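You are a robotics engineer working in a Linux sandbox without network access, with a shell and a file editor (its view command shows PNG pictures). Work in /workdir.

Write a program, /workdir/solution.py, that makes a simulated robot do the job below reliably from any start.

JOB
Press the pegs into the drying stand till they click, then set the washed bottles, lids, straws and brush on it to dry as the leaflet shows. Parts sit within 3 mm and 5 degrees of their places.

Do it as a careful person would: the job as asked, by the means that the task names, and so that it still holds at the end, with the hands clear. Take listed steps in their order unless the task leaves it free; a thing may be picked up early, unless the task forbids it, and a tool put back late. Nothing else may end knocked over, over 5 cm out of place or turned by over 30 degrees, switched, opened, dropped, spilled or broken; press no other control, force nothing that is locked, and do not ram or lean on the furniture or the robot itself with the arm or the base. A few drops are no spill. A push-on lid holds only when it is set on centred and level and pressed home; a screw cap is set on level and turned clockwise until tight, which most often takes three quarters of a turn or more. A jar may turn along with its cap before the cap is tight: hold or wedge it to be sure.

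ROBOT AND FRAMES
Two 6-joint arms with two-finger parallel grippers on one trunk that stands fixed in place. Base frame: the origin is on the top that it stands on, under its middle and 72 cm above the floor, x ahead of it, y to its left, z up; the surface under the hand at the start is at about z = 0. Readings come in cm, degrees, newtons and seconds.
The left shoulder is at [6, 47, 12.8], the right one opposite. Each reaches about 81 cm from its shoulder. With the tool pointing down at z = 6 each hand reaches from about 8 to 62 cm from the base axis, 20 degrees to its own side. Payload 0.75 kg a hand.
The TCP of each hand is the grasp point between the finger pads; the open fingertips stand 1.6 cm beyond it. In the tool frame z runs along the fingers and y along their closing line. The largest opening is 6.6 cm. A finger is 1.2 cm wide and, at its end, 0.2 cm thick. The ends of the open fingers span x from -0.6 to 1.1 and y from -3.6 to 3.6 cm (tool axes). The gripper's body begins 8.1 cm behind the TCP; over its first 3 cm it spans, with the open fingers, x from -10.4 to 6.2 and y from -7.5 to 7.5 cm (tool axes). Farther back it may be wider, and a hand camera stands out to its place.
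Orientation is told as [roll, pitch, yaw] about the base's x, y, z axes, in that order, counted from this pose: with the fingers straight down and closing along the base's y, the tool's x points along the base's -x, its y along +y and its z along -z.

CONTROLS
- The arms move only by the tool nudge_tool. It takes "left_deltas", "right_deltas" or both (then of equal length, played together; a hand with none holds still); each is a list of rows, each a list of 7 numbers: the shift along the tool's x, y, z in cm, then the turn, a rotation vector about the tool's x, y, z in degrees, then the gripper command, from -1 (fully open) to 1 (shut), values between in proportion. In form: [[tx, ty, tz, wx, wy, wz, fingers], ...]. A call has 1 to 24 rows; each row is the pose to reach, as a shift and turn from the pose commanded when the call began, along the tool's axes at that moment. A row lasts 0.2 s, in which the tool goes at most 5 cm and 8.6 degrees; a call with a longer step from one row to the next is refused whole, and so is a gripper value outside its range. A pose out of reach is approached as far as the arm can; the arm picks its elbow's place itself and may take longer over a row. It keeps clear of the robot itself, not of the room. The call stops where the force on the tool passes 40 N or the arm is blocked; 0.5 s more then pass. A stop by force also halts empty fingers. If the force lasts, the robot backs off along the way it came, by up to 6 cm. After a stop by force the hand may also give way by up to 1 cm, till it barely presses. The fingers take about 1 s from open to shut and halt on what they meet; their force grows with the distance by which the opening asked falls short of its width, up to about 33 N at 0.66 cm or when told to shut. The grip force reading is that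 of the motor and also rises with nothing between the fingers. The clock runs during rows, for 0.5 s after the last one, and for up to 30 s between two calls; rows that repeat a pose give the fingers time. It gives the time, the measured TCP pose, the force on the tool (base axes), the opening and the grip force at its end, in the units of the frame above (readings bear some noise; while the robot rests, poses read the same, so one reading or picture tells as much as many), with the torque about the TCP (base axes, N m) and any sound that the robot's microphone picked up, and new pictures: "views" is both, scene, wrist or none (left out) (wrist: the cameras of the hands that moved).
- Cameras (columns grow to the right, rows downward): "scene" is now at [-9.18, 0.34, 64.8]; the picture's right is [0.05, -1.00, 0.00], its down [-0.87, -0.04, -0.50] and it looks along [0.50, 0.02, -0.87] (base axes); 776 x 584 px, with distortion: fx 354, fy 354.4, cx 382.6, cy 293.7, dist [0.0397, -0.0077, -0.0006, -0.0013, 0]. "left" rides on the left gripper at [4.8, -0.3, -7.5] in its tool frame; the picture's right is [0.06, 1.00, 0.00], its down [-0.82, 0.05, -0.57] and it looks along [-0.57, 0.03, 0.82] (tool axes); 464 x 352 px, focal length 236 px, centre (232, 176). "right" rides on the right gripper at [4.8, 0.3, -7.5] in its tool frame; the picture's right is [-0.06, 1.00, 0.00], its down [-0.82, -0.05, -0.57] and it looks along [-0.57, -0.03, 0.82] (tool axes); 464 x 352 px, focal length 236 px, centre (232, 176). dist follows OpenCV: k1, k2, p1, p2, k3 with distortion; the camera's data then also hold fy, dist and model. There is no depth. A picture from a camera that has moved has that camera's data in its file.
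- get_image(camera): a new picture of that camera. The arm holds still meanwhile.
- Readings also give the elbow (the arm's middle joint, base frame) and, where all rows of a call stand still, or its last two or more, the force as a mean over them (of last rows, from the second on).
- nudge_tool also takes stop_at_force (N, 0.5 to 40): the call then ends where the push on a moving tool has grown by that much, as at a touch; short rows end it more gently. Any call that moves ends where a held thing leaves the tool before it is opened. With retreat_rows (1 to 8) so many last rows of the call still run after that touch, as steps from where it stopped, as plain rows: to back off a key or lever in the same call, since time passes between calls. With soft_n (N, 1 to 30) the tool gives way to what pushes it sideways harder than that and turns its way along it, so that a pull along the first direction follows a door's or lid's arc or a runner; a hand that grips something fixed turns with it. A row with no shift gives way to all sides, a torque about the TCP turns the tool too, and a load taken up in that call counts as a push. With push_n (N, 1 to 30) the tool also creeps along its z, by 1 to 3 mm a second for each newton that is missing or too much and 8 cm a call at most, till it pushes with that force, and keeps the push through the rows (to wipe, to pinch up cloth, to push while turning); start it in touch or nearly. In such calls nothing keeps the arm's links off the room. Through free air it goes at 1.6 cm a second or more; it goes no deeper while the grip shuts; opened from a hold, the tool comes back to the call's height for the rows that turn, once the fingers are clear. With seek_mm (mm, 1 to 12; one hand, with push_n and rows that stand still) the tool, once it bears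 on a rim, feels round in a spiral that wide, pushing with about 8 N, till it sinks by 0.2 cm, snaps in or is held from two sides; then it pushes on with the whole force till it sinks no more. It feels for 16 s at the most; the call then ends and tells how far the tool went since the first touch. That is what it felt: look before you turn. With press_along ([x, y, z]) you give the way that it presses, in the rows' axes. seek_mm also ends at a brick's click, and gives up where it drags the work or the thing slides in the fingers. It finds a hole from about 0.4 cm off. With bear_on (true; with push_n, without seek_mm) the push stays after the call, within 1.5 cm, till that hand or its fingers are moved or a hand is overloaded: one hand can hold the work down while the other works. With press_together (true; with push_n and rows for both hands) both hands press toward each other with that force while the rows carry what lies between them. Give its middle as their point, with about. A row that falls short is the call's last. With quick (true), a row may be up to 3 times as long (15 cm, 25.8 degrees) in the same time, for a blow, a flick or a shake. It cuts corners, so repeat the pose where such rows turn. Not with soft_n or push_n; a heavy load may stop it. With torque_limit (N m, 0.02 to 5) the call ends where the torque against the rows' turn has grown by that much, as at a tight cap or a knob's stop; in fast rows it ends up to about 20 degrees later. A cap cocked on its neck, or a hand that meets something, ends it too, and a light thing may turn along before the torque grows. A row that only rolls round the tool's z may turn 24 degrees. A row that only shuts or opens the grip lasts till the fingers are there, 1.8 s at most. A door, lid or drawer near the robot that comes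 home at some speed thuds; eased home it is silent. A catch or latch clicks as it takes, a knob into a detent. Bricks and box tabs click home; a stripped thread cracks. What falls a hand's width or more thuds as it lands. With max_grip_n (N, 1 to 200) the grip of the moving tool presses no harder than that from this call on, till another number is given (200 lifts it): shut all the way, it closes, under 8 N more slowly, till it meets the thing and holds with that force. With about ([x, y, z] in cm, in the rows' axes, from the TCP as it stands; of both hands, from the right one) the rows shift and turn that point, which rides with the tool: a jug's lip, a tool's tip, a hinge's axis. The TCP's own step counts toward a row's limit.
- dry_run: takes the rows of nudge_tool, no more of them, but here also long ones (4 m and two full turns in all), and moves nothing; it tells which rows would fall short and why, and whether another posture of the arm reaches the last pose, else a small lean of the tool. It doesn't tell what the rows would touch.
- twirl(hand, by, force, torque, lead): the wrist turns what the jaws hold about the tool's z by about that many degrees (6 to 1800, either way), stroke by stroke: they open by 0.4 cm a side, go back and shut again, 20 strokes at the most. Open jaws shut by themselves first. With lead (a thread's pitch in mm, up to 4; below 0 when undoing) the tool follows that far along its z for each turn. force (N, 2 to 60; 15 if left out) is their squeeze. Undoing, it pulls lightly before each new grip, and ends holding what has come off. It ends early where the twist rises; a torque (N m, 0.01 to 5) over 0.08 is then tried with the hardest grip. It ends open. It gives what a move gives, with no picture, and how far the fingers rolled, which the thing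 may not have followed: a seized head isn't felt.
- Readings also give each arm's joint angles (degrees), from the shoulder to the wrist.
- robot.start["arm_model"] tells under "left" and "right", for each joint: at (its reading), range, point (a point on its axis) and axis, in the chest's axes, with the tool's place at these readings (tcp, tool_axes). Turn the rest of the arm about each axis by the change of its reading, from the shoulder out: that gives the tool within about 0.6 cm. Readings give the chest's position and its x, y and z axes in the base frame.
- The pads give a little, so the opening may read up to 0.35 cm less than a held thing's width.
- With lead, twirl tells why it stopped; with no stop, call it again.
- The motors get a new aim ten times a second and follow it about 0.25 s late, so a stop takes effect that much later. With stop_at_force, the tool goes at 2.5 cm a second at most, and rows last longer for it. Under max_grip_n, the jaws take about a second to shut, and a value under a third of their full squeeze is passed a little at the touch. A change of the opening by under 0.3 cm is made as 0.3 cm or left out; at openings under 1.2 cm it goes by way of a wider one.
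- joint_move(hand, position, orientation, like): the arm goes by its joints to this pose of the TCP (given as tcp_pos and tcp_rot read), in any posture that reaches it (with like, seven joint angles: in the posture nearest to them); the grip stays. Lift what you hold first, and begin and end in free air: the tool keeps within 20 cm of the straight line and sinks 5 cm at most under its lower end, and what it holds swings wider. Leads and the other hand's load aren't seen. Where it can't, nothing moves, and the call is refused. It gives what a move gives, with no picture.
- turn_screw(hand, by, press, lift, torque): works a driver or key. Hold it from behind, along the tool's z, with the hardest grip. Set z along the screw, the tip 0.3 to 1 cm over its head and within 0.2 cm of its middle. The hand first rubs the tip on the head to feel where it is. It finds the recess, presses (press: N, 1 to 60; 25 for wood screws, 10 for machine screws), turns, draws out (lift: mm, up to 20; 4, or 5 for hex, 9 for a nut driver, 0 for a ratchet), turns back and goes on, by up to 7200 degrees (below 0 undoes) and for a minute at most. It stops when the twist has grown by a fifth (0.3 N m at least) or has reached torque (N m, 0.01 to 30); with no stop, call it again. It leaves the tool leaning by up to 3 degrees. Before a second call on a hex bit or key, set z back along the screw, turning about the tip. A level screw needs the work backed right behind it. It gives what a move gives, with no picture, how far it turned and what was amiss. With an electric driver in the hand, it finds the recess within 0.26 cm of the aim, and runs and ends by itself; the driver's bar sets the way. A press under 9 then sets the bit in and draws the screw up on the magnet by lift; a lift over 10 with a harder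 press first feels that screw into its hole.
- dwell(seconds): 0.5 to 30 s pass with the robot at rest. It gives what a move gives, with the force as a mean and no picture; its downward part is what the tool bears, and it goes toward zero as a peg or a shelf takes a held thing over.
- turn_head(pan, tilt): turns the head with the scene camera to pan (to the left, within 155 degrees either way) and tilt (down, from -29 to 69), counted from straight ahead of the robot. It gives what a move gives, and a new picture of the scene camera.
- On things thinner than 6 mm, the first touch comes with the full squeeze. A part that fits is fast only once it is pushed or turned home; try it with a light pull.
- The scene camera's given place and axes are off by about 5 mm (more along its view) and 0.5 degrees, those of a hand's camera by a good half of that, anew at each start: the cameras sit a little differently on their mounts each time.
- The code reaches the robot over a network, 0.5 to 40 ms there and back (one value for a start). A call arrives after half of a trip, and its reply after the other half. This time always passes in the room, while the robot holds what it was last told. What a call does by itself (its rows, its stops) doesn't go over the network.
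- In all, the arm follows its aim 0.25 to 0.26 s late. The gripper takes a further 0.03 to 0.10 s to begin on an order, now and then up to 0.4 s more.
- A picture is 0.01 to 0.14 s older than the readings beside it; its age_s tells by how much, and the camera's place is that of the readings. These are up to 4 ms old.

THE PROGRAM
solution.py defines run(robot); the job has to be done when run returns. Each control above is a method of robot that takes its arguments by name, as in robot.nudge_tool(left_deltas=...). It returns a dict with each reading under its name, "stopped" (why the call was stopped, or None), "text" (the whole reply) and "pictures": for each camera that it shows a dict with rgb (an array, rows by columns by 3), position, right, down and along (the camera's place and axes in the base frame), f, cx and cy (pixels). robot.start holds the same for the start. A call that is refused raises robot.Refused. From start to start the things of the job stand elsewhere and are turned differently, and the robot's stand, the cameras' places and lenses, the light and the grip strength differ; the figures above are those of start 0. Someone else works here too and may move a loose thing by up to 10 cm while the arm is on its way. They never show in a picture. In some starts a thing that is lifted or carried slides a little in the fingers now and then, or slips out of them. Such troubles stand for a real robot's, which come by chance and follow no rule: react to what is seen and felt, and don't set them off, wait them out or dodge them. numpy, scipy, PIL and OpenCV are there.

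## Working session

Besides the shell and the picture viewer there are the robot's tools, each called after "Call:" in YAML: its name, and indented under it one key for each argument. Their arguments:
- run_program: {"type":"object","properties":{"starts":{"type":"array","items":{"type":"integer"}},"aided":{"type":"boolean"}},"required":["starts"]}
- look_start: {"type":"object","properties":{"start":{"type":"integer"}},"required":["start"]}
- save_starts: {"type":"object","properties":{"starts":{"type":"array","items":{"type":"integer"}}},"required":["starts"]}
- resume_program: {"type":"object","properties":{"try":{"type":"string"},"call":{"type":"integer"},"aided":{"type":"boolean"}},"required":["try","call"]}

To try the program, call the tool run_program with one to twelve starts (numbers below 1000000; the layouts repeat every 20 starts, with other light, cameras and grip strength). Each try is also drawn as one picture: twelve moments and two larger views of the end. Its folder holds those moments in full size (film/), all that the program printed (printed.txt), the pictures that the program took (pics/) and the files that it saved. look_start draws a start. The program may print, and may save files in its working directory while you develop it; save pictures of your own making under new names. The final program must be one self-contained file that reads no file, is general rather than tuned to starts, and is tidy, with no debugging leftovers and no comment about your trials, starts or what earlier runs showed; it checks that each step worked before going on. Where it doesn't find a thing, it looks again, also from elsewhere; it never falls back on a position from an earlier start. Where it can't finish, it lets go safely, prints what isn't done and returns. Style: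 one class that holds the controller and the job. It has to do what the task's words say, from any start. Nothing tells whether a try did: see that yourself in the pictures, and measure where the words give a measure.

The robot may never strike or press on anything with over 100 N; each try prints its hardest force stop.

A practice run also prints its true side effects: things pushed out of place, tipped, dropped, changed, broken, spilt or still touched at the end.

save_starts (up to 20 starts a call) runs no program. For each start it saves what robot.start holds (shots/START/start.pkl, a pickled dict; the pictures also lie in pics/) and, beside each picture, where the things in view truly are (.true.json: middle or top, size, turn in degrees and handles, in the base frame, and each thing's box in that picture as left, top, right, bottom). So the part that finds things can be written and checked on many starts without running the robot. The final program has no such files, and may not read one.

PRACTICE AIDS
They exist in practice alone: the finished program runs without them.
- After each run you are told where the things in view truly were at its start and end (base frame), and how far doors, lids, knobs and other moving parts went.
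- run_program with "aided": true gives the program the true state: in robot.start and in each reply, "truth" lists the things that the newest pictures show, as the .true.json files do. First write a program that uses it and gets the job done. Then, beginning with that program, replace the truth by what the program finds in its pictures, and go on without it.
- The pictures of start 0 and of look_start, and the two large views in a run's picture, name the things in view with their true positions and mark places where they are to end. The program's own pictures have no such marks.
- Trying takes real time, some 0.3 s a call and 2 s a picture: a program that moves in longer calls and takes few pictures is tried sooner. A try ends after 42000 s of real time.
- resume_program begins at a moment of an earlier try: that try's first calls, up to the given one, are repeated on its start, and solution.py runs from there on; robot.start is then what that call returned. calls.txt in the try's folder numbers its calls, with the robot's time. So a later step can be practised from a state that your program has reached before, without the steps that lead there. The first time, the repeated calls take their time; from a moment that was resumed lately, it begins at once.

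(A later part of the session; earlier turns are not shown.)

```bash
cd /workdir && cat p3_job.py
```

```text
SPINS = pose(turn(2, np.arange(0, 360, 15)))
DEPTHS = (.3, .7, 1., 1.3)  # of a part's axis beyond the TCP
BACK_OFF = 6.  # from a grip, along the fingers
HOVER = 2.5  # over the point where a part begins to enter its place
ATTEMPTS = 6


class DryingStandJob:
    """The estimate of the scene, the control of the arms and the job itself.

    A step that does not work raises RuntimeError; the job then gets the hands free, looks again and goes on.
    """

    def __init__(self, robot):
        self.robot, self.random = robot, np.random.default_rng(0)
        self.nodes, self.covariance = [], np.zeros((0, 0))
        self.cameras = {'scene': self.add_node(None, self.given_pose(robot.start), [.7] * 3 + [.7] * 3)}
        self.arms = {}
        for hand, side in SIDE.items():
            base = self.add_node(None, pose(t=SHOULDERS[hand]), [.35] * 3 + [.35] * 3)
            arm = self.arms[hand] = self.add_node(base, None, [1.2, 1.5, 1.5, 3.5, 3.5, 3.5])
            vars(arm).update(hand=hand, offset=np.zeros(6), angles=None, grip=-1., load=None, close=False, way=np.ones(6))
            mount = pose(turn(2, 3.43 * side) @ turn(1, -35.1) @ turn(2, 90), [4.75, .29 * side, -7.53])
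            self.cameras[hand] = self.add_node(arm, mount, [.18, .18, .35, .3, .3, .3])
        self.stand = self.add_body(STAND)
        self.places = self.leaflet()
        self.parts = [self.add_body(place.kind) for place in self.places]
        self.bare, self.clicked, self.tried, self.refuted = np.zeros(len(TABLE_GRID), bool), False, [], []
        self.read(robot.start)

    @staticmethod
    def leaflet():
        """The places on the stand in the leaflet's order: where each part's origin rests and where it enters."""
        def place(kind, at, rest, entry, support=None):
            return Record(kind=kind, pose=pose(t=[*at, rest]), entry=entry - rest, support=support, part=None,
                          slack=.09 if kind is STRAW else .13, snaps=kind in (TALL_PEG, MUSHROOM_PEG),
                          guides=kind in (BRUSH, STRAW))
        seat = SOCKET_TOP - 1.2
        tall = [place(TALL_PEG, at, seat, SOCKET_TOP) for at in BACK_ROW]
        short = [place(MUSHROOM_PEG, at, seat, SOCKET_TOP) for at in FRONT_ROW]
        bottles = [place(kind, at, seat + 1.56, seat + TALL_PEG.top, peg) for kind, at, peg in zip(BOTTLES, BACK_ROW, tall)]
        top = seat + MUSHROOM_PEG.top
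        lids = [place(kind, at, top - 1.8, top, peg) for kind, at, peg in zip(LIDS, FRONT_ROW, short)]
        straws = [place(STRAW, at, TUBE_FLOOR, SMALL_TUBE_TOP) for at in SMALL_TUBES]
        return tall + short + bottles[::-1] + lids[::-1] + [place(BRUSH, BIG_TUBE, TUBE_FLOOR, BIG_TUBE_TOP)] + straws

    # ------------------------------------------------------------ the estimate

    def add_node(self, parent, T, spread):
        """Six unknowns: the error of a pose relative to its parent or, without a pose, of an arm's joints."""
        first = len(self.covariance)
        node = Record(parent=parent, pose=T, number=len(self.nodes), slot=slice(first, first + 6))
        self.nodes.append(node)
        self.covariance = np.pad(self.covariance, (0, 6))
        self.covariance[node.slot, node.slot] = np.diag(np.radians(spread) if T is None else self.sigmas(spread)) ** 2
        return node

    def add_body(self, kind):
        body = self.add_node(None, pose(), np.ones(6))
        vars(body).update(kind=kind, found=False, ever_found=False, fast=False)
        return body

    @staticmethod
    def sigmas(spread):
        return np.r_[spread[:3], np.radians(spread[3:])]

    @staticmethod
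    def given_pose(reply):
        picture = reply['pictures']['scene']
        u, _, v = np.linalg.svd(np.array([picture['right'], picture['down'], picture['along']], float).T)
        return pose(u @ v, picture['position'])

    def where(self, node):
        if node is None:
            return pose()
        if node.pose is None:
            return self.where(node.parent) @ forward(node.hand, node.angles + node.offset).tool
        return self.where(node.parent) @ node.pose

    def twists(self, node):
        """How a node moves with each unknown."""
        if node is None:
            return np.zeros((6, len(self.covariance)))
        twists = self.twists(node.parent)
        if node.pose is None:
            chain = forward(node.hand, node.angles + node.offset)
            twists[:, node.slot] += adjoint(self.where(node.parent)) @ joint_twists(chain)
        else:
            twists[:, node.slot] += adjoint(self.where(node))
        return twists

    def correct(self, change):
        for node in self.nodes:
            step = change[node.slot]
            if node.pose is None:
                node.offset = node.offset + np.degrees(step)
            else:
                node.pose = node.pose @ pose(cv2.Rodrigues(step[3:])[0], step[:3])

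    def held(self, body):
        return any(body.parent is arm for arm in self.arms.values())

    def placed(self, body):
        return any(body is place.part for place in self.places)

    def loosen(self, node, spread):
        """Adds doubt about a pose: along the hand's axes if it is held, else along the table's, about its middle."""
        T = self.where(node)
        if self.held(node):
            axes = self.where(node.parent)
        else:
            axes = pose(t=T[:3, 3] if node is self.stand else self.middle(node))
        root = adjoint(invert(T) @ axes) * self.sigmas(spread)
        self.covariance[node.slot, node.slot] += root @ root.T

    def assume(self, body, parent, T, spread):
        """Forgets what was known of a body and takes it to be at T, relative to its new parent."""
        body.parent, body.pose, body.found, body.ever_found = parent, T, True, True
        self.covariance[body.slot], self.covariance[:, body.slot] = 0, 0
        self.loosen(body, spread)

    def read(self, reply):
        """Takes over the readings; the farther a joint has gone, the less its error is known."""
        self.reading = reply
        self.clicked |= 'snap' in reply['text'] or 'click' in reply['text']
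        for hand, arm in self.arms.items():
            roll, pitch, yaw = reply[hand + '_tcp_rot']
            tool = pose(turn(2, yaw) @ turn(1, pitch) @ turn(0, roll) @ TOOL_DOWN, reply[hand + '_tcp_pos'] - SHOULDERS[hand])
            angles, joints = inverse(hand, tool), np.delete(reply[hand + '_joint angles'], 2)
            angles = angles if (abs(angles - joints) < 3).all() else joints
            if arm.angles is not None:
                drift = np.radians([.05, .05, .05, .12, .12, .12]) ** 2 * length(angles - arm.angles) / 60
                self.covariance[arm.slot, arm.slot] += np.diag(drift)
            arm.angles, arm.opening = angles, reply[hand + '_grip_width']

    def aim_view(self, view):
        T = self.where(view.node)
        view.R, view.t = T[:3, :3], T[:3, 3]

    def known(self):
        return [body for body in [self.stand] + self.parts if body.found]

    def stage_known(self, view):
        return [item for body in self.known() for item in stage(view, body.kind, self.where(body), body.number)]

    def balls(self, hand, q, opening):
        arm = self.arms[hand]
        return carry(arm.parent.pose, arm_balls(forward(hand, q + arm.offset), opening))

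    def hidden_by_arms(self, eye, points):
        middles = np.vstack([self.balls(hand, arm.angles, arm.opening) for hand, arm in self.arms.items()])
        return behind_balls(eye, points, middles, np.tile(BALL_RADII + .1, 2))

    def expected_edges(self, view, nodes):
        """The edges that these bodies (for an arm: its fingers) should show, and how their pixels move."""
        self.aim_view(view)
        staged, numbers = self.stage_known(view), [node.number for node in nodes]
        groups = [solid_edges(view, staged, numbers)]
        if self.stand.number in numbers:
            rim = rim_edges(view, self.where(self.stand), self.stand.number)
            groups.append(select(rim, cast(view, project(view, rim.points)[0], staged)[1] == NONE))
        edges = join(groups)
        if len(edges.points):
            inner = project(view, edges.points)[0] - 1.5 * edges.normals
            black = (sample(view.black, inner[None])[0] > .5) & (edges.colour != DARK)
            edges = select(edges, ~black & ~self.hidden_by_arms(view.t, edges.points))
        arm = view.node.parent
        if arm is not None and arm.number in numbers:
            edges = join([edges, finger_edges(view, self.where(arm), arm.opening, arm.number)])
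        edges.motion = np.zeros((len(edges.points), 2, len(self.covariance)))
        for number in np.unique(edges.owner):
            chosen = edges.owner == number
            relative = self.twists(self.nodes[number]) - self.twists(view.node)
            edges.motion[chosen] = pixel_motion(view, edges.points[chosen]) @ relative
        return edges

    def coarse_search(self, views, nodes, root):
        """Tries many corrections that the doubt allows; gives the best, in units of that doubt."""
        groups = [(view, self.expected_edges(view, nodes)) for view in views]
        groups = [(view, select(edges, slice(None, None, len(edges.points) // 130 + 1)))
                  for view, edges in groups if len(edges.points)]
        if not groups:
            return np.zeros(len(root))
        motion = np.vstack([edges.motion for _, edges in groups]) @ root
        _, strengths, ways = np.linalg.svd(motion.reshape(-1, len(root)), full_matrices=False)
        if strengths[0] < 1.5 * np.sqrt(len(motion)) or len(motion) < 8:
            return np.zeros(len(root))
        # a shift along the edges hardly changes the fit, so it can be tried in wide steps to the last
        across = np.einsum('ni,nij->nj', np.vstack([edges.normals for _, edges in groups]), motion @ ways[:7].T)
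        _, strengths, mix = np.linalg.svd(across, full_matrices=False)
        spread, ways, best = strengths / np.sqrt(len(motion)), mix @ ways[:7], np.zeros((1, 7))
        for pixels, count in ((1e3, int(min(12 * spread[0] * spread[1], 5000)) + 300), (3, 600), (1.5, 400), (.7, 400), (.4, 300)):
            noise = self.random.normal(size=(count, len(ways))) * np.minimum(1.1, pixels / (spread + 1e-9))
            tries = np.vstack([best, best[self.random.integers(len(best), size=count)] + noise])
            score = sum(contrast(view, project(view, edges.points)[0] + np.tensordot(tries, edges.motion @ (root @ ways.T), (1, 2)),
                                 edges, 2.2).sum(1) for view, edges in groups)
            best = tries[np.argsort(.004 * (tries ** 2).sum(1) - score / len(motion))[:8]]
        return best[0] @ ways

    def fit(self, views, nodes, focus):
        """Corrects the estimate by the edges of these nodes. Gives the change and, for each node, the number of
        its edge points in view and the share of them that were found."""
        root, size = np.linalg.cholesky(self.covariance + 1e-12 * np.eye(len(self.covariance))), len(self.covariance)
        taken = self.coarse_search(views, focus or nodes, root)
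        self.correct(root @ taken)
        for reach in (8, 5, 3.5, 2.5):
            rows, offsets, weights, owners, slack, widening = [], [], [], [], [], []
            for view in views:
                edges = self.expected_edges(view, nodes)
                row = np.einsum('ni,nij->nj', edges.normals, edges.motion) @ root
                scale = view.f[0] / project(view, edges.points)[1]
                noise = np.hypot(.45, .025 * scale)
                limit = np.clip(3 * length(row), 2.5, reach) + .03 * scale
                offset, found = find_edges(view, edges, limit)
                crowd = np.bincount(edges.owner, minlength=1)[edges.owner] / 25
                rows.append(row)
                offsets.append(np.where(found, offset, 99))
                weights.append(found / np.maximum(noise, limit / 5) ** 2 / crowd.clip(1))
                owners.append(edges.owner)
                slack.append(np.maximum(1.5 * noise, limit / 4))
                # every outline may look a little wider or narrower than it is, in each picture anew
                widening.append((edges.owner[:, None] == np.unique(edges.owner)) * .6 * noise[:, None])
            offset, weight, owner, slack = (np.concatenate(values) for values in (offsets, weights, owners, slack))
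            columns = np.cumsum([0] + [block.shape[1] for block in widening])
            A = np.c_[np.vstack(rows), np.vstack([np.pad(block, ((0, 0), (first, columns[-1] - first - block.shape[1])))
                                                  for block, first in zip(widening, columns)])]
            step, before = np.zeros(A.shape[1]), np.pad(taken, (0, columns[-1]))
            for _ in range(4):
                weighted = A * (weight / (1 + ((offset - A @ step) / slack) ** 2))[:, None]
                information = np.eye(len(step)) + weighted.T @ A
                step = np.linalg.solve(information, weighted.T @ offset - before)
            self.correct(root @ step[:size])
            taken = taken + step[:size]
        self.covariance = root @ np.linalg.inv(information)[:size, :size] @ root.T
        good = abs(offset - A @ step) < 1.3 * slack
        return {node.number: ((owner == node.number).sum(), good[owner == node.number].sum() / max((owner == node.number).sum(), 1))
                for node in nodes}

    def observe(self, views, focus=(), alone=False):
        """Fits all that is known (or the focus alone) to the views, leaving out what they contradict. Gives two
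        lists of numbers: the bodies that the views confirm and those that they contradict."""
        bodies, wrong = list(focus) if alone else self.known(), []
        covariance = self.covariance.copy()
        saved = [(node, name, getattr(node, name)) for node in self.nodes for name in ('pose', 'offset') if hasattr(node, name)]
        while bodies:
            tally = self.fit(views, bodies, [body for body in focus if body.number not in wrong])
            needed = {body.number: .5 if any(body is other for other in focus) else .35 for body in bodies}
            failed = [number for number, (count, share) in tally.items() if count >= 12 and share < needed[number]]
            if not failed:
                return [number for number, (count, _) in tally.items() if count >= 12], wrong
            wrong += failed
            bodies = [body for body in bodies if body.number not in wrong]
            self.covariance = covariance.copy()
            for node, name, value in saved:
                setattr(node, name, value)
        return [], wrong

    # ------------------------------------------------------------ looking for things

    def look(self, *names):
        """New pictures of these cameras, with the readings that belong to them."""
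        rows = {hand + '_deltas': [[0] * 6 + [arm.grip]] for hand, arm in self.arms.items() if hand in names}
        shown = 'scene' if not rows else 'both' if 'scene' in names else 'wrist'
        reply = self.robot.nudge_tool(**rows or {'left_deltas': [[0] * 6 + [self.arms['left'].grip]]}, views=shown)
        self.read(reply)
        return [develop(reply['pictures'][name], self.cameras[name]) for name in names]

    def confirm(self, views, *bodies):
        """Measures bodies anew, allowing for a small and then a larger shift; raises if one is not there."""
        for wide in (False, True):
            for body in bodies:
                if self.held(body):
                    self.loosen(body, [.8, .04, .8, 1, 9, 1] if wide else [.1, .01, .1, .2, 1.2, .2])
                elif body is self.stand:
                    self.loosen(body, [1, 1, 0, 0, 0, 4] if wide else [.15, .15, 0, 0, 0, .5])
                else:
                    self.loosen(body, [.8, .8, .4, 5, 5, 6] if wide else [.2, .2, .03, .3, .3, 1])
            seen, _ = self.observe(views, bodies)
            bodies = [body for body in bodies if body.number not in seen or self.doubled(body)]
            if not bodies:
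                return
        for body in bodies:
            body.found = self.held(body)
            self.refuted.append(self.middle(body))
        raise RuntimeError(f'the {bodies[0].kind.name} is not seen where it should be')

    def middle(self, body):
        return carry(self.where(body), body.kind.anchor[None])[0]

    def doubled(self, body):
        return any(other is not body and other.found and other.kind is body.kind
                   and length(self.middle(other) - self.middle(body)) < .7 for other in self.parts)

    def unexplained(self, view, colour):
        """Pixels of a colour that lie over the table and belong to nothing known."""
        if colour == WHITE:
            ground = cv2.morphologyEx(view.value, cv2.MORPH_OPEN, np.ones((13, 13), np.uint8))
            mask = (view.value > 1.2 * ground) & (view.like[WHITE] > .5) & (view.value > 1.15 * np.median(view.value))
        else:
            mask = view.like[colour] > .6
        uv = np.c_[columns, rows][(rows + columns) % 2 == 0].astype(float)
        spots = on_level(view, uv, 1.5 if colour == WHITE else 5)
        keep = ((spots[:, :2] > TABLE_LOW) & (spots[:, :2] < TABLE_HIGH)).all(1) & (spots[:, :2] < LEAFLET_CORNER + (0 if colour == WHITE else 2)).any(1)
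        if colour == WHITE and self.stand.found:
            beside = abs(carry(invert(self.where(self.stand)), spots)[:, :2]) - STAND_HALF
            keep &= abs(beside.max(1)) > 1
        uv, staged = uv[keep], self.stage_known(view)
        for shift in ((0, 0), (2, 0), (-2, 0), (0, 2), (0, -2)):
            uv = uv[cast(view, uv + shift, staged)[1] != colour]
        return uv

    def agreement(self, views, kind, guess):
        """How well a guess from the first view fits the others, when it may slide a little along its ray."""
        ray = carry(guess.pose, kind.anchor[None])[0] - views[0].t
        slides = np.linspace(-1, 1.8, 11)[:, None] * ray / ray[2]
        total, count = np.full(len(slides), guess.score * guess.size), guess.size
        for view in views[1:]:
            edges = kind_edges(view, kind, guess.pose, 6)
            uv, depth = project(view, edges.points)
            edges = select(edges, (cast(view, uv, view.staged)[0] > depth - 1) & ~self.hidden_by_arms(view.t, edges.points))
            if len(edges.points):
                total += contrast(view, project(view, edges.points + slides[:, None])[0], edges, 2.5).sum(1)
                count += len(edges.points)
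        doubt = sum(length(views[0].t + ray - middle) < 2 for middle in self.refuted) if kind is STRAW else 0
        return Record(score=total.max() / count + .04 * guess.usual - .3 * (1 - .5 ** doubt),
                      pose=pose(t=slides[total.argmax()] * (count > guess.size)) @ guess.pose)

    def detect(self, views, kinds=(*BOTTLES, TALL_PEG, MUSHROOM_PEG, *LIDS, BRUSH, STRAW)):
        """Looks all over the first view for missing things, the large ones first; the other views tell how they lie."""
        view = views[0]
        for kind in kinds:
            missing = [body for body in [self.stand] + self.parts
                       if body.kind is kind and not body.found and not self.recall(views, body)]
            guesses, failures = {}, 0
            while missing and failures < 6:
                for each in views:
                    self.aim_view(each)
                    each.staged = self.stage_known(each)
                pixels = self.unexplained(view, kind.colour)
                cells = (pixels // 70) @ [1, 100]
                patches = [patch for patch in zip(*np.unique(cells, return_counts=True)) if patch[1] > 5]
                for patch in set(patches) - set(guesses):
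                    matches = sorted(match(view, kind, pixels[cells == patch[0]]), key=lambda guess: -guess.score)
                    guesses[patch] = [self.agreement(views, kind, guess) for guess in matches[:20] if guess.score > .4]
                best = max((guess for patch in patches for guess in guesses[patch]), key=lambda guess: guess.score, default=None)
                if best is None or best.score < .45:
                    break
                best.score = 0
                if self.adopt(views, missing[0], best.pose):
                    missing.pop(0)
                else:
                    failures += 1

    def recall(self, views, body):
        """Tells whether a lost part is still in or at a place on the stand where it was last known to be."""
        if body is self.stand or not (body.ever_found and self.stand.found):
            return False
        last, seats = self.where(body), [self.goal_pose(place) for place in self.places if place.kind is body.kind]
        return any(self.adopt(views, body, T) for seat in seats if length(self.middle(body)[:2] - seat[:2, 3]) < 2.5
                   for T in (seat, last))

    def adopt(self, views, body, T):
        """Takes a guessed pose for a body if its outline fits there."""
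        kind, before, upright = body.kind, (body.parent, body.pose, body.ever_found), abs(T[2, 2]) > .99
        if kind is BRUSH and not upright:
            head = np.array([(x, y, z) for x in (-.6, .6) for y in (-.6, .6) for z in np.linspace(14, 17.5, 12)])
            T = max(T, T @ pose(turn(1, 180), Z * kind.top), key=lambda end: roughness(views[0], carry(end, head)))
        on_stand = kind is not STAND and (abs(invert(self.where(self.stand)) @ T)[:2, 3] < STAND_HALF).all()
        parent = self.stand if on_stand and self.stand.found else None
        self.assume(body, parent, invert(self.where(parent)) @ T, [.7, .7, .02, .05, .05, 3] if kind is STAND
                    else [.5, .5, .4, 1, 1, 1] if upright else [.6, .6, .6, 4, 4, 5])
        if body.number in self.observe(views, [body], alone=kind is not STAND)[0] and not self.doubled(body):
            return True
        body.found, (body.parent, body.pose, body.ever_found) = False, before
        return False

    def survey(self):
        """Checks the things against new pictures; those that are missing are sought with the arms out of the way."""
        views = self.look('scene', *self.arms)
        self.loosen(self.stand, [.1, .1, 0, 0, 0, .3])
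        for body in [self.nodes[number] for number in sorted(self.observe(views)[1])]:
            if not self.placed(body) and (self.stand.found or body.parent is not self.stand):
                with suppress(RuntimeError):
                    self.confirm(views, body)
        if len(self.known()) <= len(self.parts):
            for hand in self.arms:
                self.park(hand, TALLEST)
            views = self.look('scene', *self.arms)
            self.detect(views[:1], [STAND])
            self.observe(views)
            self.detect(views)
        self.aim_view(views[0])
        visible = in_frame(views[0], TABLE_GRID) & ~self.hidden_by_arms(views[0].t, TABLE_GRID)
        self.bare[visible] = sample(views[0].wood, project(views[0], TABLE_GRID[visible])[0][None])[0] > .5
```

```bash
cd /workdir && sed -n 1,360p p4_act.py
```

```text
    # ------------------------------------------------------------ moving

    def joints(self, hand, tools):
        """The joint readings at which the tool truly has these poses."""
        arm = self.arms[hand]
        return inverse(hand, invert(arm.parent.pose) @ tools) - arm.offset

    def tool_at(self, hand, q):
        arm = self.arms[hand]
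        return arm.parent.pose @ forward(hand, q + arm.offset).tool

    def play(self, hand, aims, rest=1, **options):
        """Sends joint aims as rows, and raises if the arm is stopped or its load is gone."""
        arm = self.arms[hand]
        aims = np.vstack([subdivide(hand, np.vstack([arm.aim, aims]), 4.6, 8)] + [aims[-1:]] * rest)
        for batch in np.array_split(aims, (len(aims) + 23) // 24):
            moves = invert(forward(hand, arm.aim).tool) @ forward(hand, batch).tool
            rows = [[*map(float, np.r_[move[:3, 3], rotation_vector(move[:3, :3])]), arm.grip] for move in moves]
            reply = self.robot.nudge_tool(**{hand + '_deltas': rows}, **options)
            self.read(reply)
            arm.aim = batch[-1]
            if reply['stopped']:
                self.set_aim(hand, arm.angles)
            if arm.load is not None and arm.opening < arm.held_width - .45:
                self.read(self.robot.dwell(seconds=1.5))
                part, arm.held_width = arm.load, arm.opening
                if arm.opening < .3:
                    part.parent, part.pose, part.found, arm.load, arm.close = None, self.where(part), False, None, False
                raise RuntimeError(f'the {part.kind.name} has slipped in the {hand} hand')
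            if reply['stopped']:
                raise RuntimeError(reply['stopped'])

    def set_aim(self, hand, aim):
        """Rows count from the robot's own aim, which drifts and is changed by stops: this makes it a known one."""
        arm = self.arms[hand]
        arm.aim, arm.bias = aim, np.zeros(6)
        tool = forward(hand, aim).tool
        R = tool[:3, :3] @ TOOL_DOWN
        angles = np.degrees([np.arctan2(R[2, 1], R[2, 2]), -np.arcsin(R[2, 0].clip(-1, 1)), np.arctan2(R[1, 0], R[0, 0])])
        try:
            self.read(self.robot.joint_move(hand=hand, position=(tool[:3, 3] + SHOULDERS[hand]).tolist(),
                                            orientation=angles.tolist(), like=np.insert(aim, 2, 0).tolist()))
        except self.robot.Refused:
            pass  # the robot's aim is then close by, and the bias takes up the rest

    def follow(self, hand, path, step, free=True):
        """Follows a joint path, aiming each joint beyond its goal by its dead zone, and slows down at the end.
        In free air, what is left over is learnt for the next move."""
        arm = self.arms[hand]
        goals = subdivide(hand, np.vstack([arm.angles, path]), step, min(2.5 * step, 7))
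        before = goals[-2] if len(goals) > 1 else arm.angles
        goals = np.vstack([goals[:-1], before + np.array([[.65], [1]]) * (goals[-1] - before)])
        aims, reached = [], arm.angles
        for goal, middle, half in zip(goals, *dead_zone(hand, goals)):
            moving = abs(goal - reached) > .03
            arm.way, reached = np.where(moving, np.sign(goal - reached), arm.way), np.where(moving, goal, reached)
            aims.append(goal - middle + arm.way * half - arm.bias)
        self.play(hand, np.array(aims), rest=2)
        if free:
            if self.miss(hand, goals[-1]) > 1.3:
                self.set_aim(hand, arm.angles - dead_zone(hand, arm.angles)[0])
                raise RuntimeError(f'the {hand} arm does not get where it is sent')
            arm.bias = (arm.bias + .3 * (arm.angles - goals[-1])).clip(-1, 1)

    def miss(self, hand, goal):
        """How far the tool, or a point a hand's width from it, is from where these joint angles put it."""
        error = invert(forward(hand, goal).tool) @ forward(hand, self.arms[hand].angles).tool
        return length(error[:3, 3]) + 6 * np.radians(length(rotation_vector(error[:3, :3])))

    def glide(self, hand, tool, step=1.2, free=True):
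        """Moves the tool straight to a pose."""
        start = self.where(self.arms[hand])
        twist = np.radians(rotation_vector(start[:3, :3].T @ tool[:3, :3]))
        shares = np.linspace(0, 1, int(length(tool[:3, 3] - start[:3, 3]) / step + 8 * length(twist)) + 2)[1:]
        path = self.joints(hand, np.array([pose(start[:3, :3] @ cv2.Rodrigues(twist * share)[0],
                                                start[:3, 3] + share * (tool[:3, 3] - start[:3, 3])) for share in shares]))
        hops = abs(np.diff(np.vstack([self.arms[hand].angles, path]), axis=0))
        if not ((path > JOINT_LOW - 6) & (path < JOINT_HIGH + 2) & (hops < 40)).all():
            raise RuntimeError(f'the {hand} arm cannot go straight to its pose')
        self.follow(hand, path, 1.2 * step, free)

    def set_fingers(self, hand, opening, squeeze=200):
        arm = self.arms[hand]
        arm.grip = float(np.clip(1 - 2 * opening / FULL_OPENING, -1, 1))
        self.play(hand, arm.aim[None], rest=3 if opening == 0 else 1, max_grip_n=squeeze)

    def force(self, hand):
        return np.array(self.reading[hand + '_wrist_force'])

    def press(self, hand, point, force):
        """Brings the push of the tool toward this force, straight down on a point: each joint's aim is changed
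        by the torque that it lacks. Friction blurs the sideways readings, so they count less."""
        arm = self.arms[hand]
        chain, felt = forward(hand, arm.angles + arm.offset), self.force(hand)
        felt = np.r_[felt, np.cross(chain.tool[:3, 3], felt) + 100 * np.array(self.reading[hand + '_ft_torque'])]
        upward = np.r_[Z, np.cross(carry(invert(arm.parent.pose), point[None])[0], Z)]
        lacking = ((felt[2] - force) * upward + .4 * (felt - felt[2] * upward)) @ joint_twists(chain) / 100
        self.play(hand, np.linspace(arm.aim, arm.aim + np.degrees(lacking / STIFFNESS), 4)[1:], rest=1)

    def relax(self, hand):
        """Aims the joints where they stand, so that the tool presses no more."""
        arm = self.arms[hand]
        self.play(hand, np.linspace(arm.aim, arm.angles - dead_zone(hand, arm.angles)[0] - arm.bias, 4)[1:])

    # ------------------------------------------------------------ planning

    def obstacles(self, hand, without=None, other_arm=True):
        """All that this hand must keep clear of, as cylinders."""
        cylinders = [cylinder(*piece) for piece in ROBOT_FRAME]
        for body in [self.stand] + self.parts:
            T = self.where(body)
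            if not body.ever_found or body is without or body is self.arms[hand].load:
                continue
            if body is self.stand:
                pieces = [(shape.at, shape.at + Z * shape.h.max(), shape.r.max()) for shape in STAND.solids]
            else:
                pieces = [(Z * low, Z * high, radius) for low, high, radius in body.kind.hull]
            cylinders += [cylinder(*carry(T, np.array([a, b])), radius) for a, b, radius in pieces]
        if other_arm:
            cylinders += self.as_obstacles(self.other(hand), self.arms[self.other(hand)].angles[None])
        return np.array(cylinders)

    def as_obstacles(self, hand, postures):
        coarse = ~IS_FINGER | (np.arange(len(IS_FINGER)) % 3 == 0)
        return [[*middle, *Z, 0, 0, radius + 1.5] for balls in self.balls(hand, postures, FULL_OPENING / 2)
                for middle, radius in zip(balls[coarse], BALL_RADII[coarse])]

    @staticmethod
    def other(hand):
        return 'left' if hand == 'right' else 'right'

    def clearance(self, hand, postures, opening, obstacles, floor=RIM_HEIGHT, load=None):
        """The least gap round the arm and its load for each posture; the fingers may go down to the floor."""
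        radii = np.where(IS_FINGER, BALL_RADII, BALL_RADII + .4)[:-3]  # the last balls sit in the arm's own base
        floors = np.where(IS_FINGER, floor, max(floor, RIM_HEIGHT))[:-3]
        balls = self.balls(hand, postures, opening)[:, :-3]
        if load is not None:
            extra = surface_balls(load.kind)
            balls = np.concatenate([balls, carry(self.tool_at(hand, postures) @ load.pose, extra[:, :3])], 1)
            radii, floors = np.r_[radii, extra[:, 3]], np.r_[floors, np.full(len(extra), floor)]
        gaps = np.concatenate([cylinder_gaps(some, obstacles) for some in np.array_split(balls, len(balls) // 40 + 1)])
        leaflet = np.maximum((LEAFLET_CORNER - balls[..., :2]).max(-1), balls[..., 2] - LEAFLET_TOP)
        walls = (([26, 0] - np.array([-18, -68])) - abs(balls[..., :2] - [26, 0])).min(-1)
        return (np.minimum.reduce([gaps, leaflet, walls, balls[..., 2] - floors]) - radii).min(1)

    def travel(self, hand, goal, floor=RIM_HEIGHT):
        """Takes the arm to a posture by the shortest and lowest clear way."""
        arm = self.arms[hand]
        if not np.isfinite(goal).all():
            raise RuntimeError(f'the {hand} arm cannot reach its pose')
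        ends, obstacles = np.array([arm.angles, goal]), self.obstacles(hand)
        tools = self.tool_at(hand, ends)
        gaps = self.clearance(hand, ends, arm.opening, obstacles, floor, arm.load)
        least = floor + 1 - tools[0, 2, 3]
        routes = [ends] * int(least < 0)
        for rise in (rise for rise in (2, 4, 7, 10, 14, 19, 25) if rise > least):
            for lifts in (np.full(2, rise), (tools[:, 2, 3].min() + rise - tools[:, 2, 3]).clip(0)):
                above = self.joints(hand, pose(t=lifts[:, None] * Z) @ tools)
                above = np.where(np.isfinite(posture_cost(above))[:, None], above, ends - np.outer(lifts, np.eye(6)[1]))
                routes.append(np.array([ends[0], *above, ends[1]]))
                for _ in range(8):
                    aside = above.mean(0) + self.random.normal(size=6) * [15, 14, 14, 20, 15, 20] - [0, 10, -6, 0, 0, 0]
                    routes.append(np.array([ends[0], above[0], aside.clip(JOINT_LOW, JOINT_HIGH), above[1], ends[1]]))
        best, most = None, -.6
        for route in sorted(routes, key=lambda route: length(np.diff(route, axis=0) * [1, 1.5, 1.5, .3, .5, .2]).sum()):
            path = subdivide(hand, route, 1.6, 5)
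            gone = np.cumsum(length(np.diff(self.balls(hand, np.vstack([ends[:1], path]), 0), axis=0)).max(1))
            wanted = np.minimum.reduce([gaps[0] + .25 * gone, gaps[1] + .25 * (gone[-1] - gone), np.full(len(path), 1.8)])
            spare = (self.clearance(hand, path, arm.opening, obstacles, floor, arm.load) - wanted).min()
            if spare > most:
                best, most = route, spare
            if spare > -.2:
                break
        if best is None:
            raise RuntimeError(f'the {hand} arm finds no clear way')
        self.follow(hand, best[1:], 2.5)

    def park(self, hand, floor=RIM_HEIGHT):
        """Takes a hand to the side of the table, from where its camera overlooks it."""
        side = SIDE[hand]
        goal = self.joints(hand, pose(pointing(90 * side, -20) @ TOOL_DOWN, [28, -49 * side, 28]))
        if self.miss(hand, goal) > 2:
            self.travel(hand, goal, floor)

    def view_from(self, hand, target, distance, liking, obstacles, floor=RIM_HEIGHT):
        """The best posture for a hand's camera to see a point, given a cost for each azimuth and elevation."""
        azimuth, elevation = (grid.ravel() for grid in np.meshgrid(np.arange(0, 360, 12), np.arange(20, 90, 10)))
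        R = pointing(azimuth, elevation - 73) @ TOOL_DOWN
        eyes = target - distance * R @ turn(1, -17)[:, 2]
        postures = self.joints(hand, pose(R, eyes - R @ self.cameras[hand].pose[:3, 3]))
        cost = posture_cost(postures) + liking(azimuth, elevation, eyes) + length(postures - self.arms[hand].angles) / 300
        cost[np.isnan(cost)] = np.inf
        good = np.flatnonzero(np.isfinite(cost))
        if len(good):
            gaps = self.clearance(hand, postures[good], FULL_OPENING, obstacles, floor)
            cost[good] += np.where(gaps > 1.5, 4 * np.exp(1.5 - gaps), np.inf)
        return postures[cost.argmin()] if np.isfinite(cost.min()) else None

    def look_at(self, hand, target, distance, azimuth, elevation, floor=RIM_HEIGHT):
        """Aims a hand's camera at a point from about this direction; tells whether it could."""
        def liking(azimuths, elevations, _):
            return 8 * (1 - np.cos(np.radians(azimuths - azimuth))) + ((elevations - elevation) / 15) ** 2
        posture = self.view_from(hand, target, distance, liking, self.obstacles(hand), floor)
        if posture is not None:
            self.travel(hand, posture, floor)
        return posture is not None

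    @staticmethod
    def grips_of(kind):
        """All ways to take a kind of part: the tool in the part's frame, the width there and a cost."""
        ways = [(height, lean, depth, .4 * i + .35 * k + 1.2 * depth ** 2) for i, height in enumerate(kind.grips)
                for k, lean in enumerate(kind.leans) for depth in DEPTHS]
        shape = kind.solids[0]
        return Record(poses=np.array([grip_pose(*way[:3]) for way in ways]), cost=np.array([way[3] for way in ways]),
                      heights=[way[0] for way in ways], width=2 * np.interp(kind.grips[0], shape.h, shape.r))

    def stations(self, hand, tools, rise):
        """Postures for each grip: at it, backed off half and all the way, and lifted half and all the way."""
        return self.joints(hand, np.stack([tools, *(tools @ pose(t=-Z * BACK_OFF * share) for share in (.45, 1)),
                                           *(pose(t=Z * rise * share) @ tools for share in (.5, 1))]))

    def grip_costs(self, hand, kind, T, grips, width, rise, obstacles):
        """For a part at T: the cost of the best spin of each grip about the part's axis, and the tool's pose."""
        axis = T[:3, 2]
        tilt = angle_between(axis, Z)
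        level = pose(pointing(np.degrees(np.arctan2(axis[1], axis[0])), tilt), T[:3, 3])
        tools = level @ SPINS @ grips[:, None]
        postures = self.stations(hand, tools, rise)
        cost = posture_cost(postures).max(0) + 30 * tools[..., 2, 1] ** 2
        for tool in self.tried:
            cost += 3 * np.exp(-length(((tools - tool)[..., :3, :] * [2, 2, 2, 1]).reshape(*cost.shape, 12)))
        cost[(tools[..., 2, 2] > -.2) | (abs(tools[..., 2, 1]) > .55) | ~(abs(postures - postures[0]).max((0, 3)) < 70)] = np.inf
        floor = np.clip(T[2, 3] - resting_height(kind, tilt), 0, .8) - .1
        for station in postures:
            good = np.isfinite(cost)
            if good.any():
                gaps = self.clearance(hand, station[good], self.open_width(kind, width), obstacles, floor)
                cost[good] += np.where(gaps > 0, 2 * np.exp(-gaps / .35), np.inf)
        return cost.min(1), tools[np.arange(len(grips)), cost.argmin(1)]

    @staticmethod
    def open_width(kind, width):
        return min(width + kind.spare, FULL_OPENING)

    def lift_for(self, part):
        """How far a part must go straight up to be free."""
        middle, stand = self.middle(part), self.where(self.stand)
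        near = [place.entry + place.pose[2, 3] + stand[2, 3] for place in self.places if place.kind is part.kind
                and length((stand @ place.pose)[:2, 3] - middle[:2]) < 2.5]
        return max([3.] + [top + 1.5 - self.where(part)[2, 3] for top in near if self.where(part)[2, 2] > .8])

    def plan(self, part, place):
        """A hand and a grip that take a part to its place or, failing that, to a spot on the table for a new grip."""
        kind, grips = part.kind, self.grips_of(part.kind)
        hands = sorted(self.arms, key=lambda hand: length(SHOULDERS[hand] - self.middle(part)))
        poses = [part.pose] + [part.pose @ END_FOR_END] * (kind is STRAW)
        picks, puts, plans = {}, {}, []
        for hand in hands:
            puts[hand] = self.grip_costs(hand, kind, self.where(self.stand) @ place.pose, grips.poses, grips.width,
                                         place.entry + HOVER, self.obstacles(hand, part, other_arm=False))
            for T in poses:
                picks[hand] = self.grip_costs(hand, kind, self.where(part.parent) @ T, grips.poses, grips.width,
                                              self.lift_for(part), self.obstacles(hand, other_arm=False))
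                plans.append(self.best_plan(hand, grips, T, picks[hand], puts[hand], place, 0))
            if min(plan.cost for plan in plans) < 12:
                break
        if not np.isfinite(min(plan.cost for plan in plans)):
            things = {hand: self.obstacles(hand, part, other_arm=False) for hand in hands}
            for goal in self.table_goals(part):
                lying = {hand: self.grip_costs(hand, kind, goal.pose, grips.poses, grips.width, 3, things[hand]) for hand in hands}
                onward = goal.cost + min((lying[hand][0] + puts[hand][0] + grips.cost).min() for hand in hands)
                plans += [self.best_plan(hand, grips, poses[-1], picks[hand], lying[hand], goal, onward) for hand in hands]
        plan = min(plans, key=lambda plan: plan.cost)
        if not np.isfinite(plan.cost):
            raise RuntimeError(f'there is no way to grip the {kind.name}')
        if plan.part_pose is not part.pose:
            self.assume(part, part.parent, plan.part_pose, [.3, .3, .2, 1, 1, 1])
        return plan

    @staticmethod
    def best_plan(hand, grips, T, picks, puts, goal, onward):
        cost = picks[0] + puts[0] + grips.cost + onward
        best = cost.argmin()
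        return Record(hand=hand, cost=cost[best], part_pose=T, pick=picks[1][best], put=puts[1][best], goal=goal,
                      height=grips.heights[best], width=grips.width)

    def table_goals(self, part):
        """Ways to lay a part down on a few spots of bare table: near the part, and far from the table's edges."""
        kind, room = part.kind, max(part.kind.hull[:, 1].max() / 2, 4) + 2
        inside = np.minimum(TABLE_GRID[:, :2] - TABLE_LOW, TABLE_HIGH - TABLE_GRID[:, :2]).min(1)
        costs, spots = length(TABLE_GRID - self.middle(part)) / 15 + (18 - inside).clip(0) / 3, []
        for i in sorted(np.flatnonzero(self.bare)[::3], key=lambda i: costs[i]):
            around = length(TABLE_GRID - TABLE_GRID[i]) < room
            if (around.sum() > 3 * room ** 2 and self.bare[around].mean() > .97 and len(spots) < 6
                    and (length(TABLE_GRID[spots] - TABLE_GRID[i]) > 7).all()):
                spots.append(i)
        return [Record(pose=pose(R, TABLE_GRID[i] - R @ kind.anchor * [1, 1, 0] + Z * resting_height(kind, tilt)),
                       cost=costs[i], entry=0, slack=.4, snaps=False, guides=False, kind=None)
                for i in spots for tilt in kind.lies for R in pointing(np.arange(0, 360, 30 if tilt else 360), tilt)]

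    def station_helper(self, plan, part):
        """Puts the idle hand where its camera sees the place from the side, clear of the working arm."""
        hand, helper = plan.hand, self.other(plan.hand)
        if plan.goal.kind is None:
            return self.park(helper)
        working = np.vstack([self.stations(hand, plan.pick, self.lift_for(part))[::2],
                             self.stations(hand, plan.put, plan.goal.entry + HOVER)[::2]])
        target = (self.where(self.stand) @ plan.goal.pose)[:3, 3] + Z * (min(plan.goal.entry, 6) + 2)
        own = np.degrees(np.arctan2(plan.put[1, 2], plan.put[0, 2]))
        things = self.obstacles(helper, part, other_arm=False)
        arm = np.array(self.as_obstacles(hand, working[3:4])) - np.eye(9)[8] * 1.5

        def liking(azimuth, elevation, eyes):
            lines = eyes[:, None] + np.linspace(.05, .88, 18)[:, None] * (target - eyes)[:, None]
            hidden = cylinder_gaps(lines, np.vstack([things, arm])).min(1) < .5
            return 3 * np.cos(np.radians(azimuth - own)) ** 2 + ((elevation - 35) / 25) ** 2 + 5 * hidden
        obstacles = np.vstack([things, self.as_obstacles(hand, working)])
        for distance in (23, 30):
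            posture = self.view_from(helper, target, distance, liking, obstacles)
            if posture is not None:
                if self.clearance(helper, posture[None], FULL_OPENING, self.obstacles(helper))[0] < 1.5:
                    self.park(hand)
                self.set_fingers(helper, FULL_OPENING)
                return self.travel(helper, posture)
        self.park(helper)

    # ------------------------------------------------------------ the job

    def calibrate(self):
        """Finds the stand, and the errors of each arm and its camera from looks at the fingers and at the stand."""
        views = {name: develop(picture, self.cameras[name]) for name, picture in self.robot.start['pictures'].items()}
        for hand, arm in self.arms.items():
            self.fit([views[hand]], [arm], [arm])
        for hand, arm in self.arms.items():
            self.set_aim(hand, arm.angles - dead_zone(hand, arm.angles)[0])
        self.detect([views['scene']], [STAND])
        for hand in self.arms:
            self.park(hand, TALLEST)
        self.detect(self.look('scene'), [STAND])
        if not self.stand.found:
            self.search(self.stand)
        for hand in self.arms:
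            for azimuth, elevation in ((65, 60), (5, 50), (115, 50), (35, 80)):
                if self.look_at(hand, self.where(self.stand)[:3, 3], 36, SIDE[hand] * azimuth, elevation, TALLEST):
                    self.observe(self.look(hand, 'scene'), [self.stand])
            self.park(hand, TALLEST)
        self.survey()

    def search(self, body):
        """Looks for a missing thing from nearer by and from other sides, with the hands' cameras."""
        last = self.middle(body) * [1, 1, 0]
        targets = [last] * 2 * body.ever_found + sorted(LOOKOUTS, key=lambda target: length(target - last))
        for target in targets:
            if body.found:
                return
            hand, aside = 'left' if target[1] > 0 else 'right', self.random.uniform(-70, 70)
            if self.arms[hand].load is None:
                self.park(self.other(hand), TALLEST)
                if self.look_at(hand, target, 30, SIDE[hand] * 65 + aside, 65, TALLEST):
```

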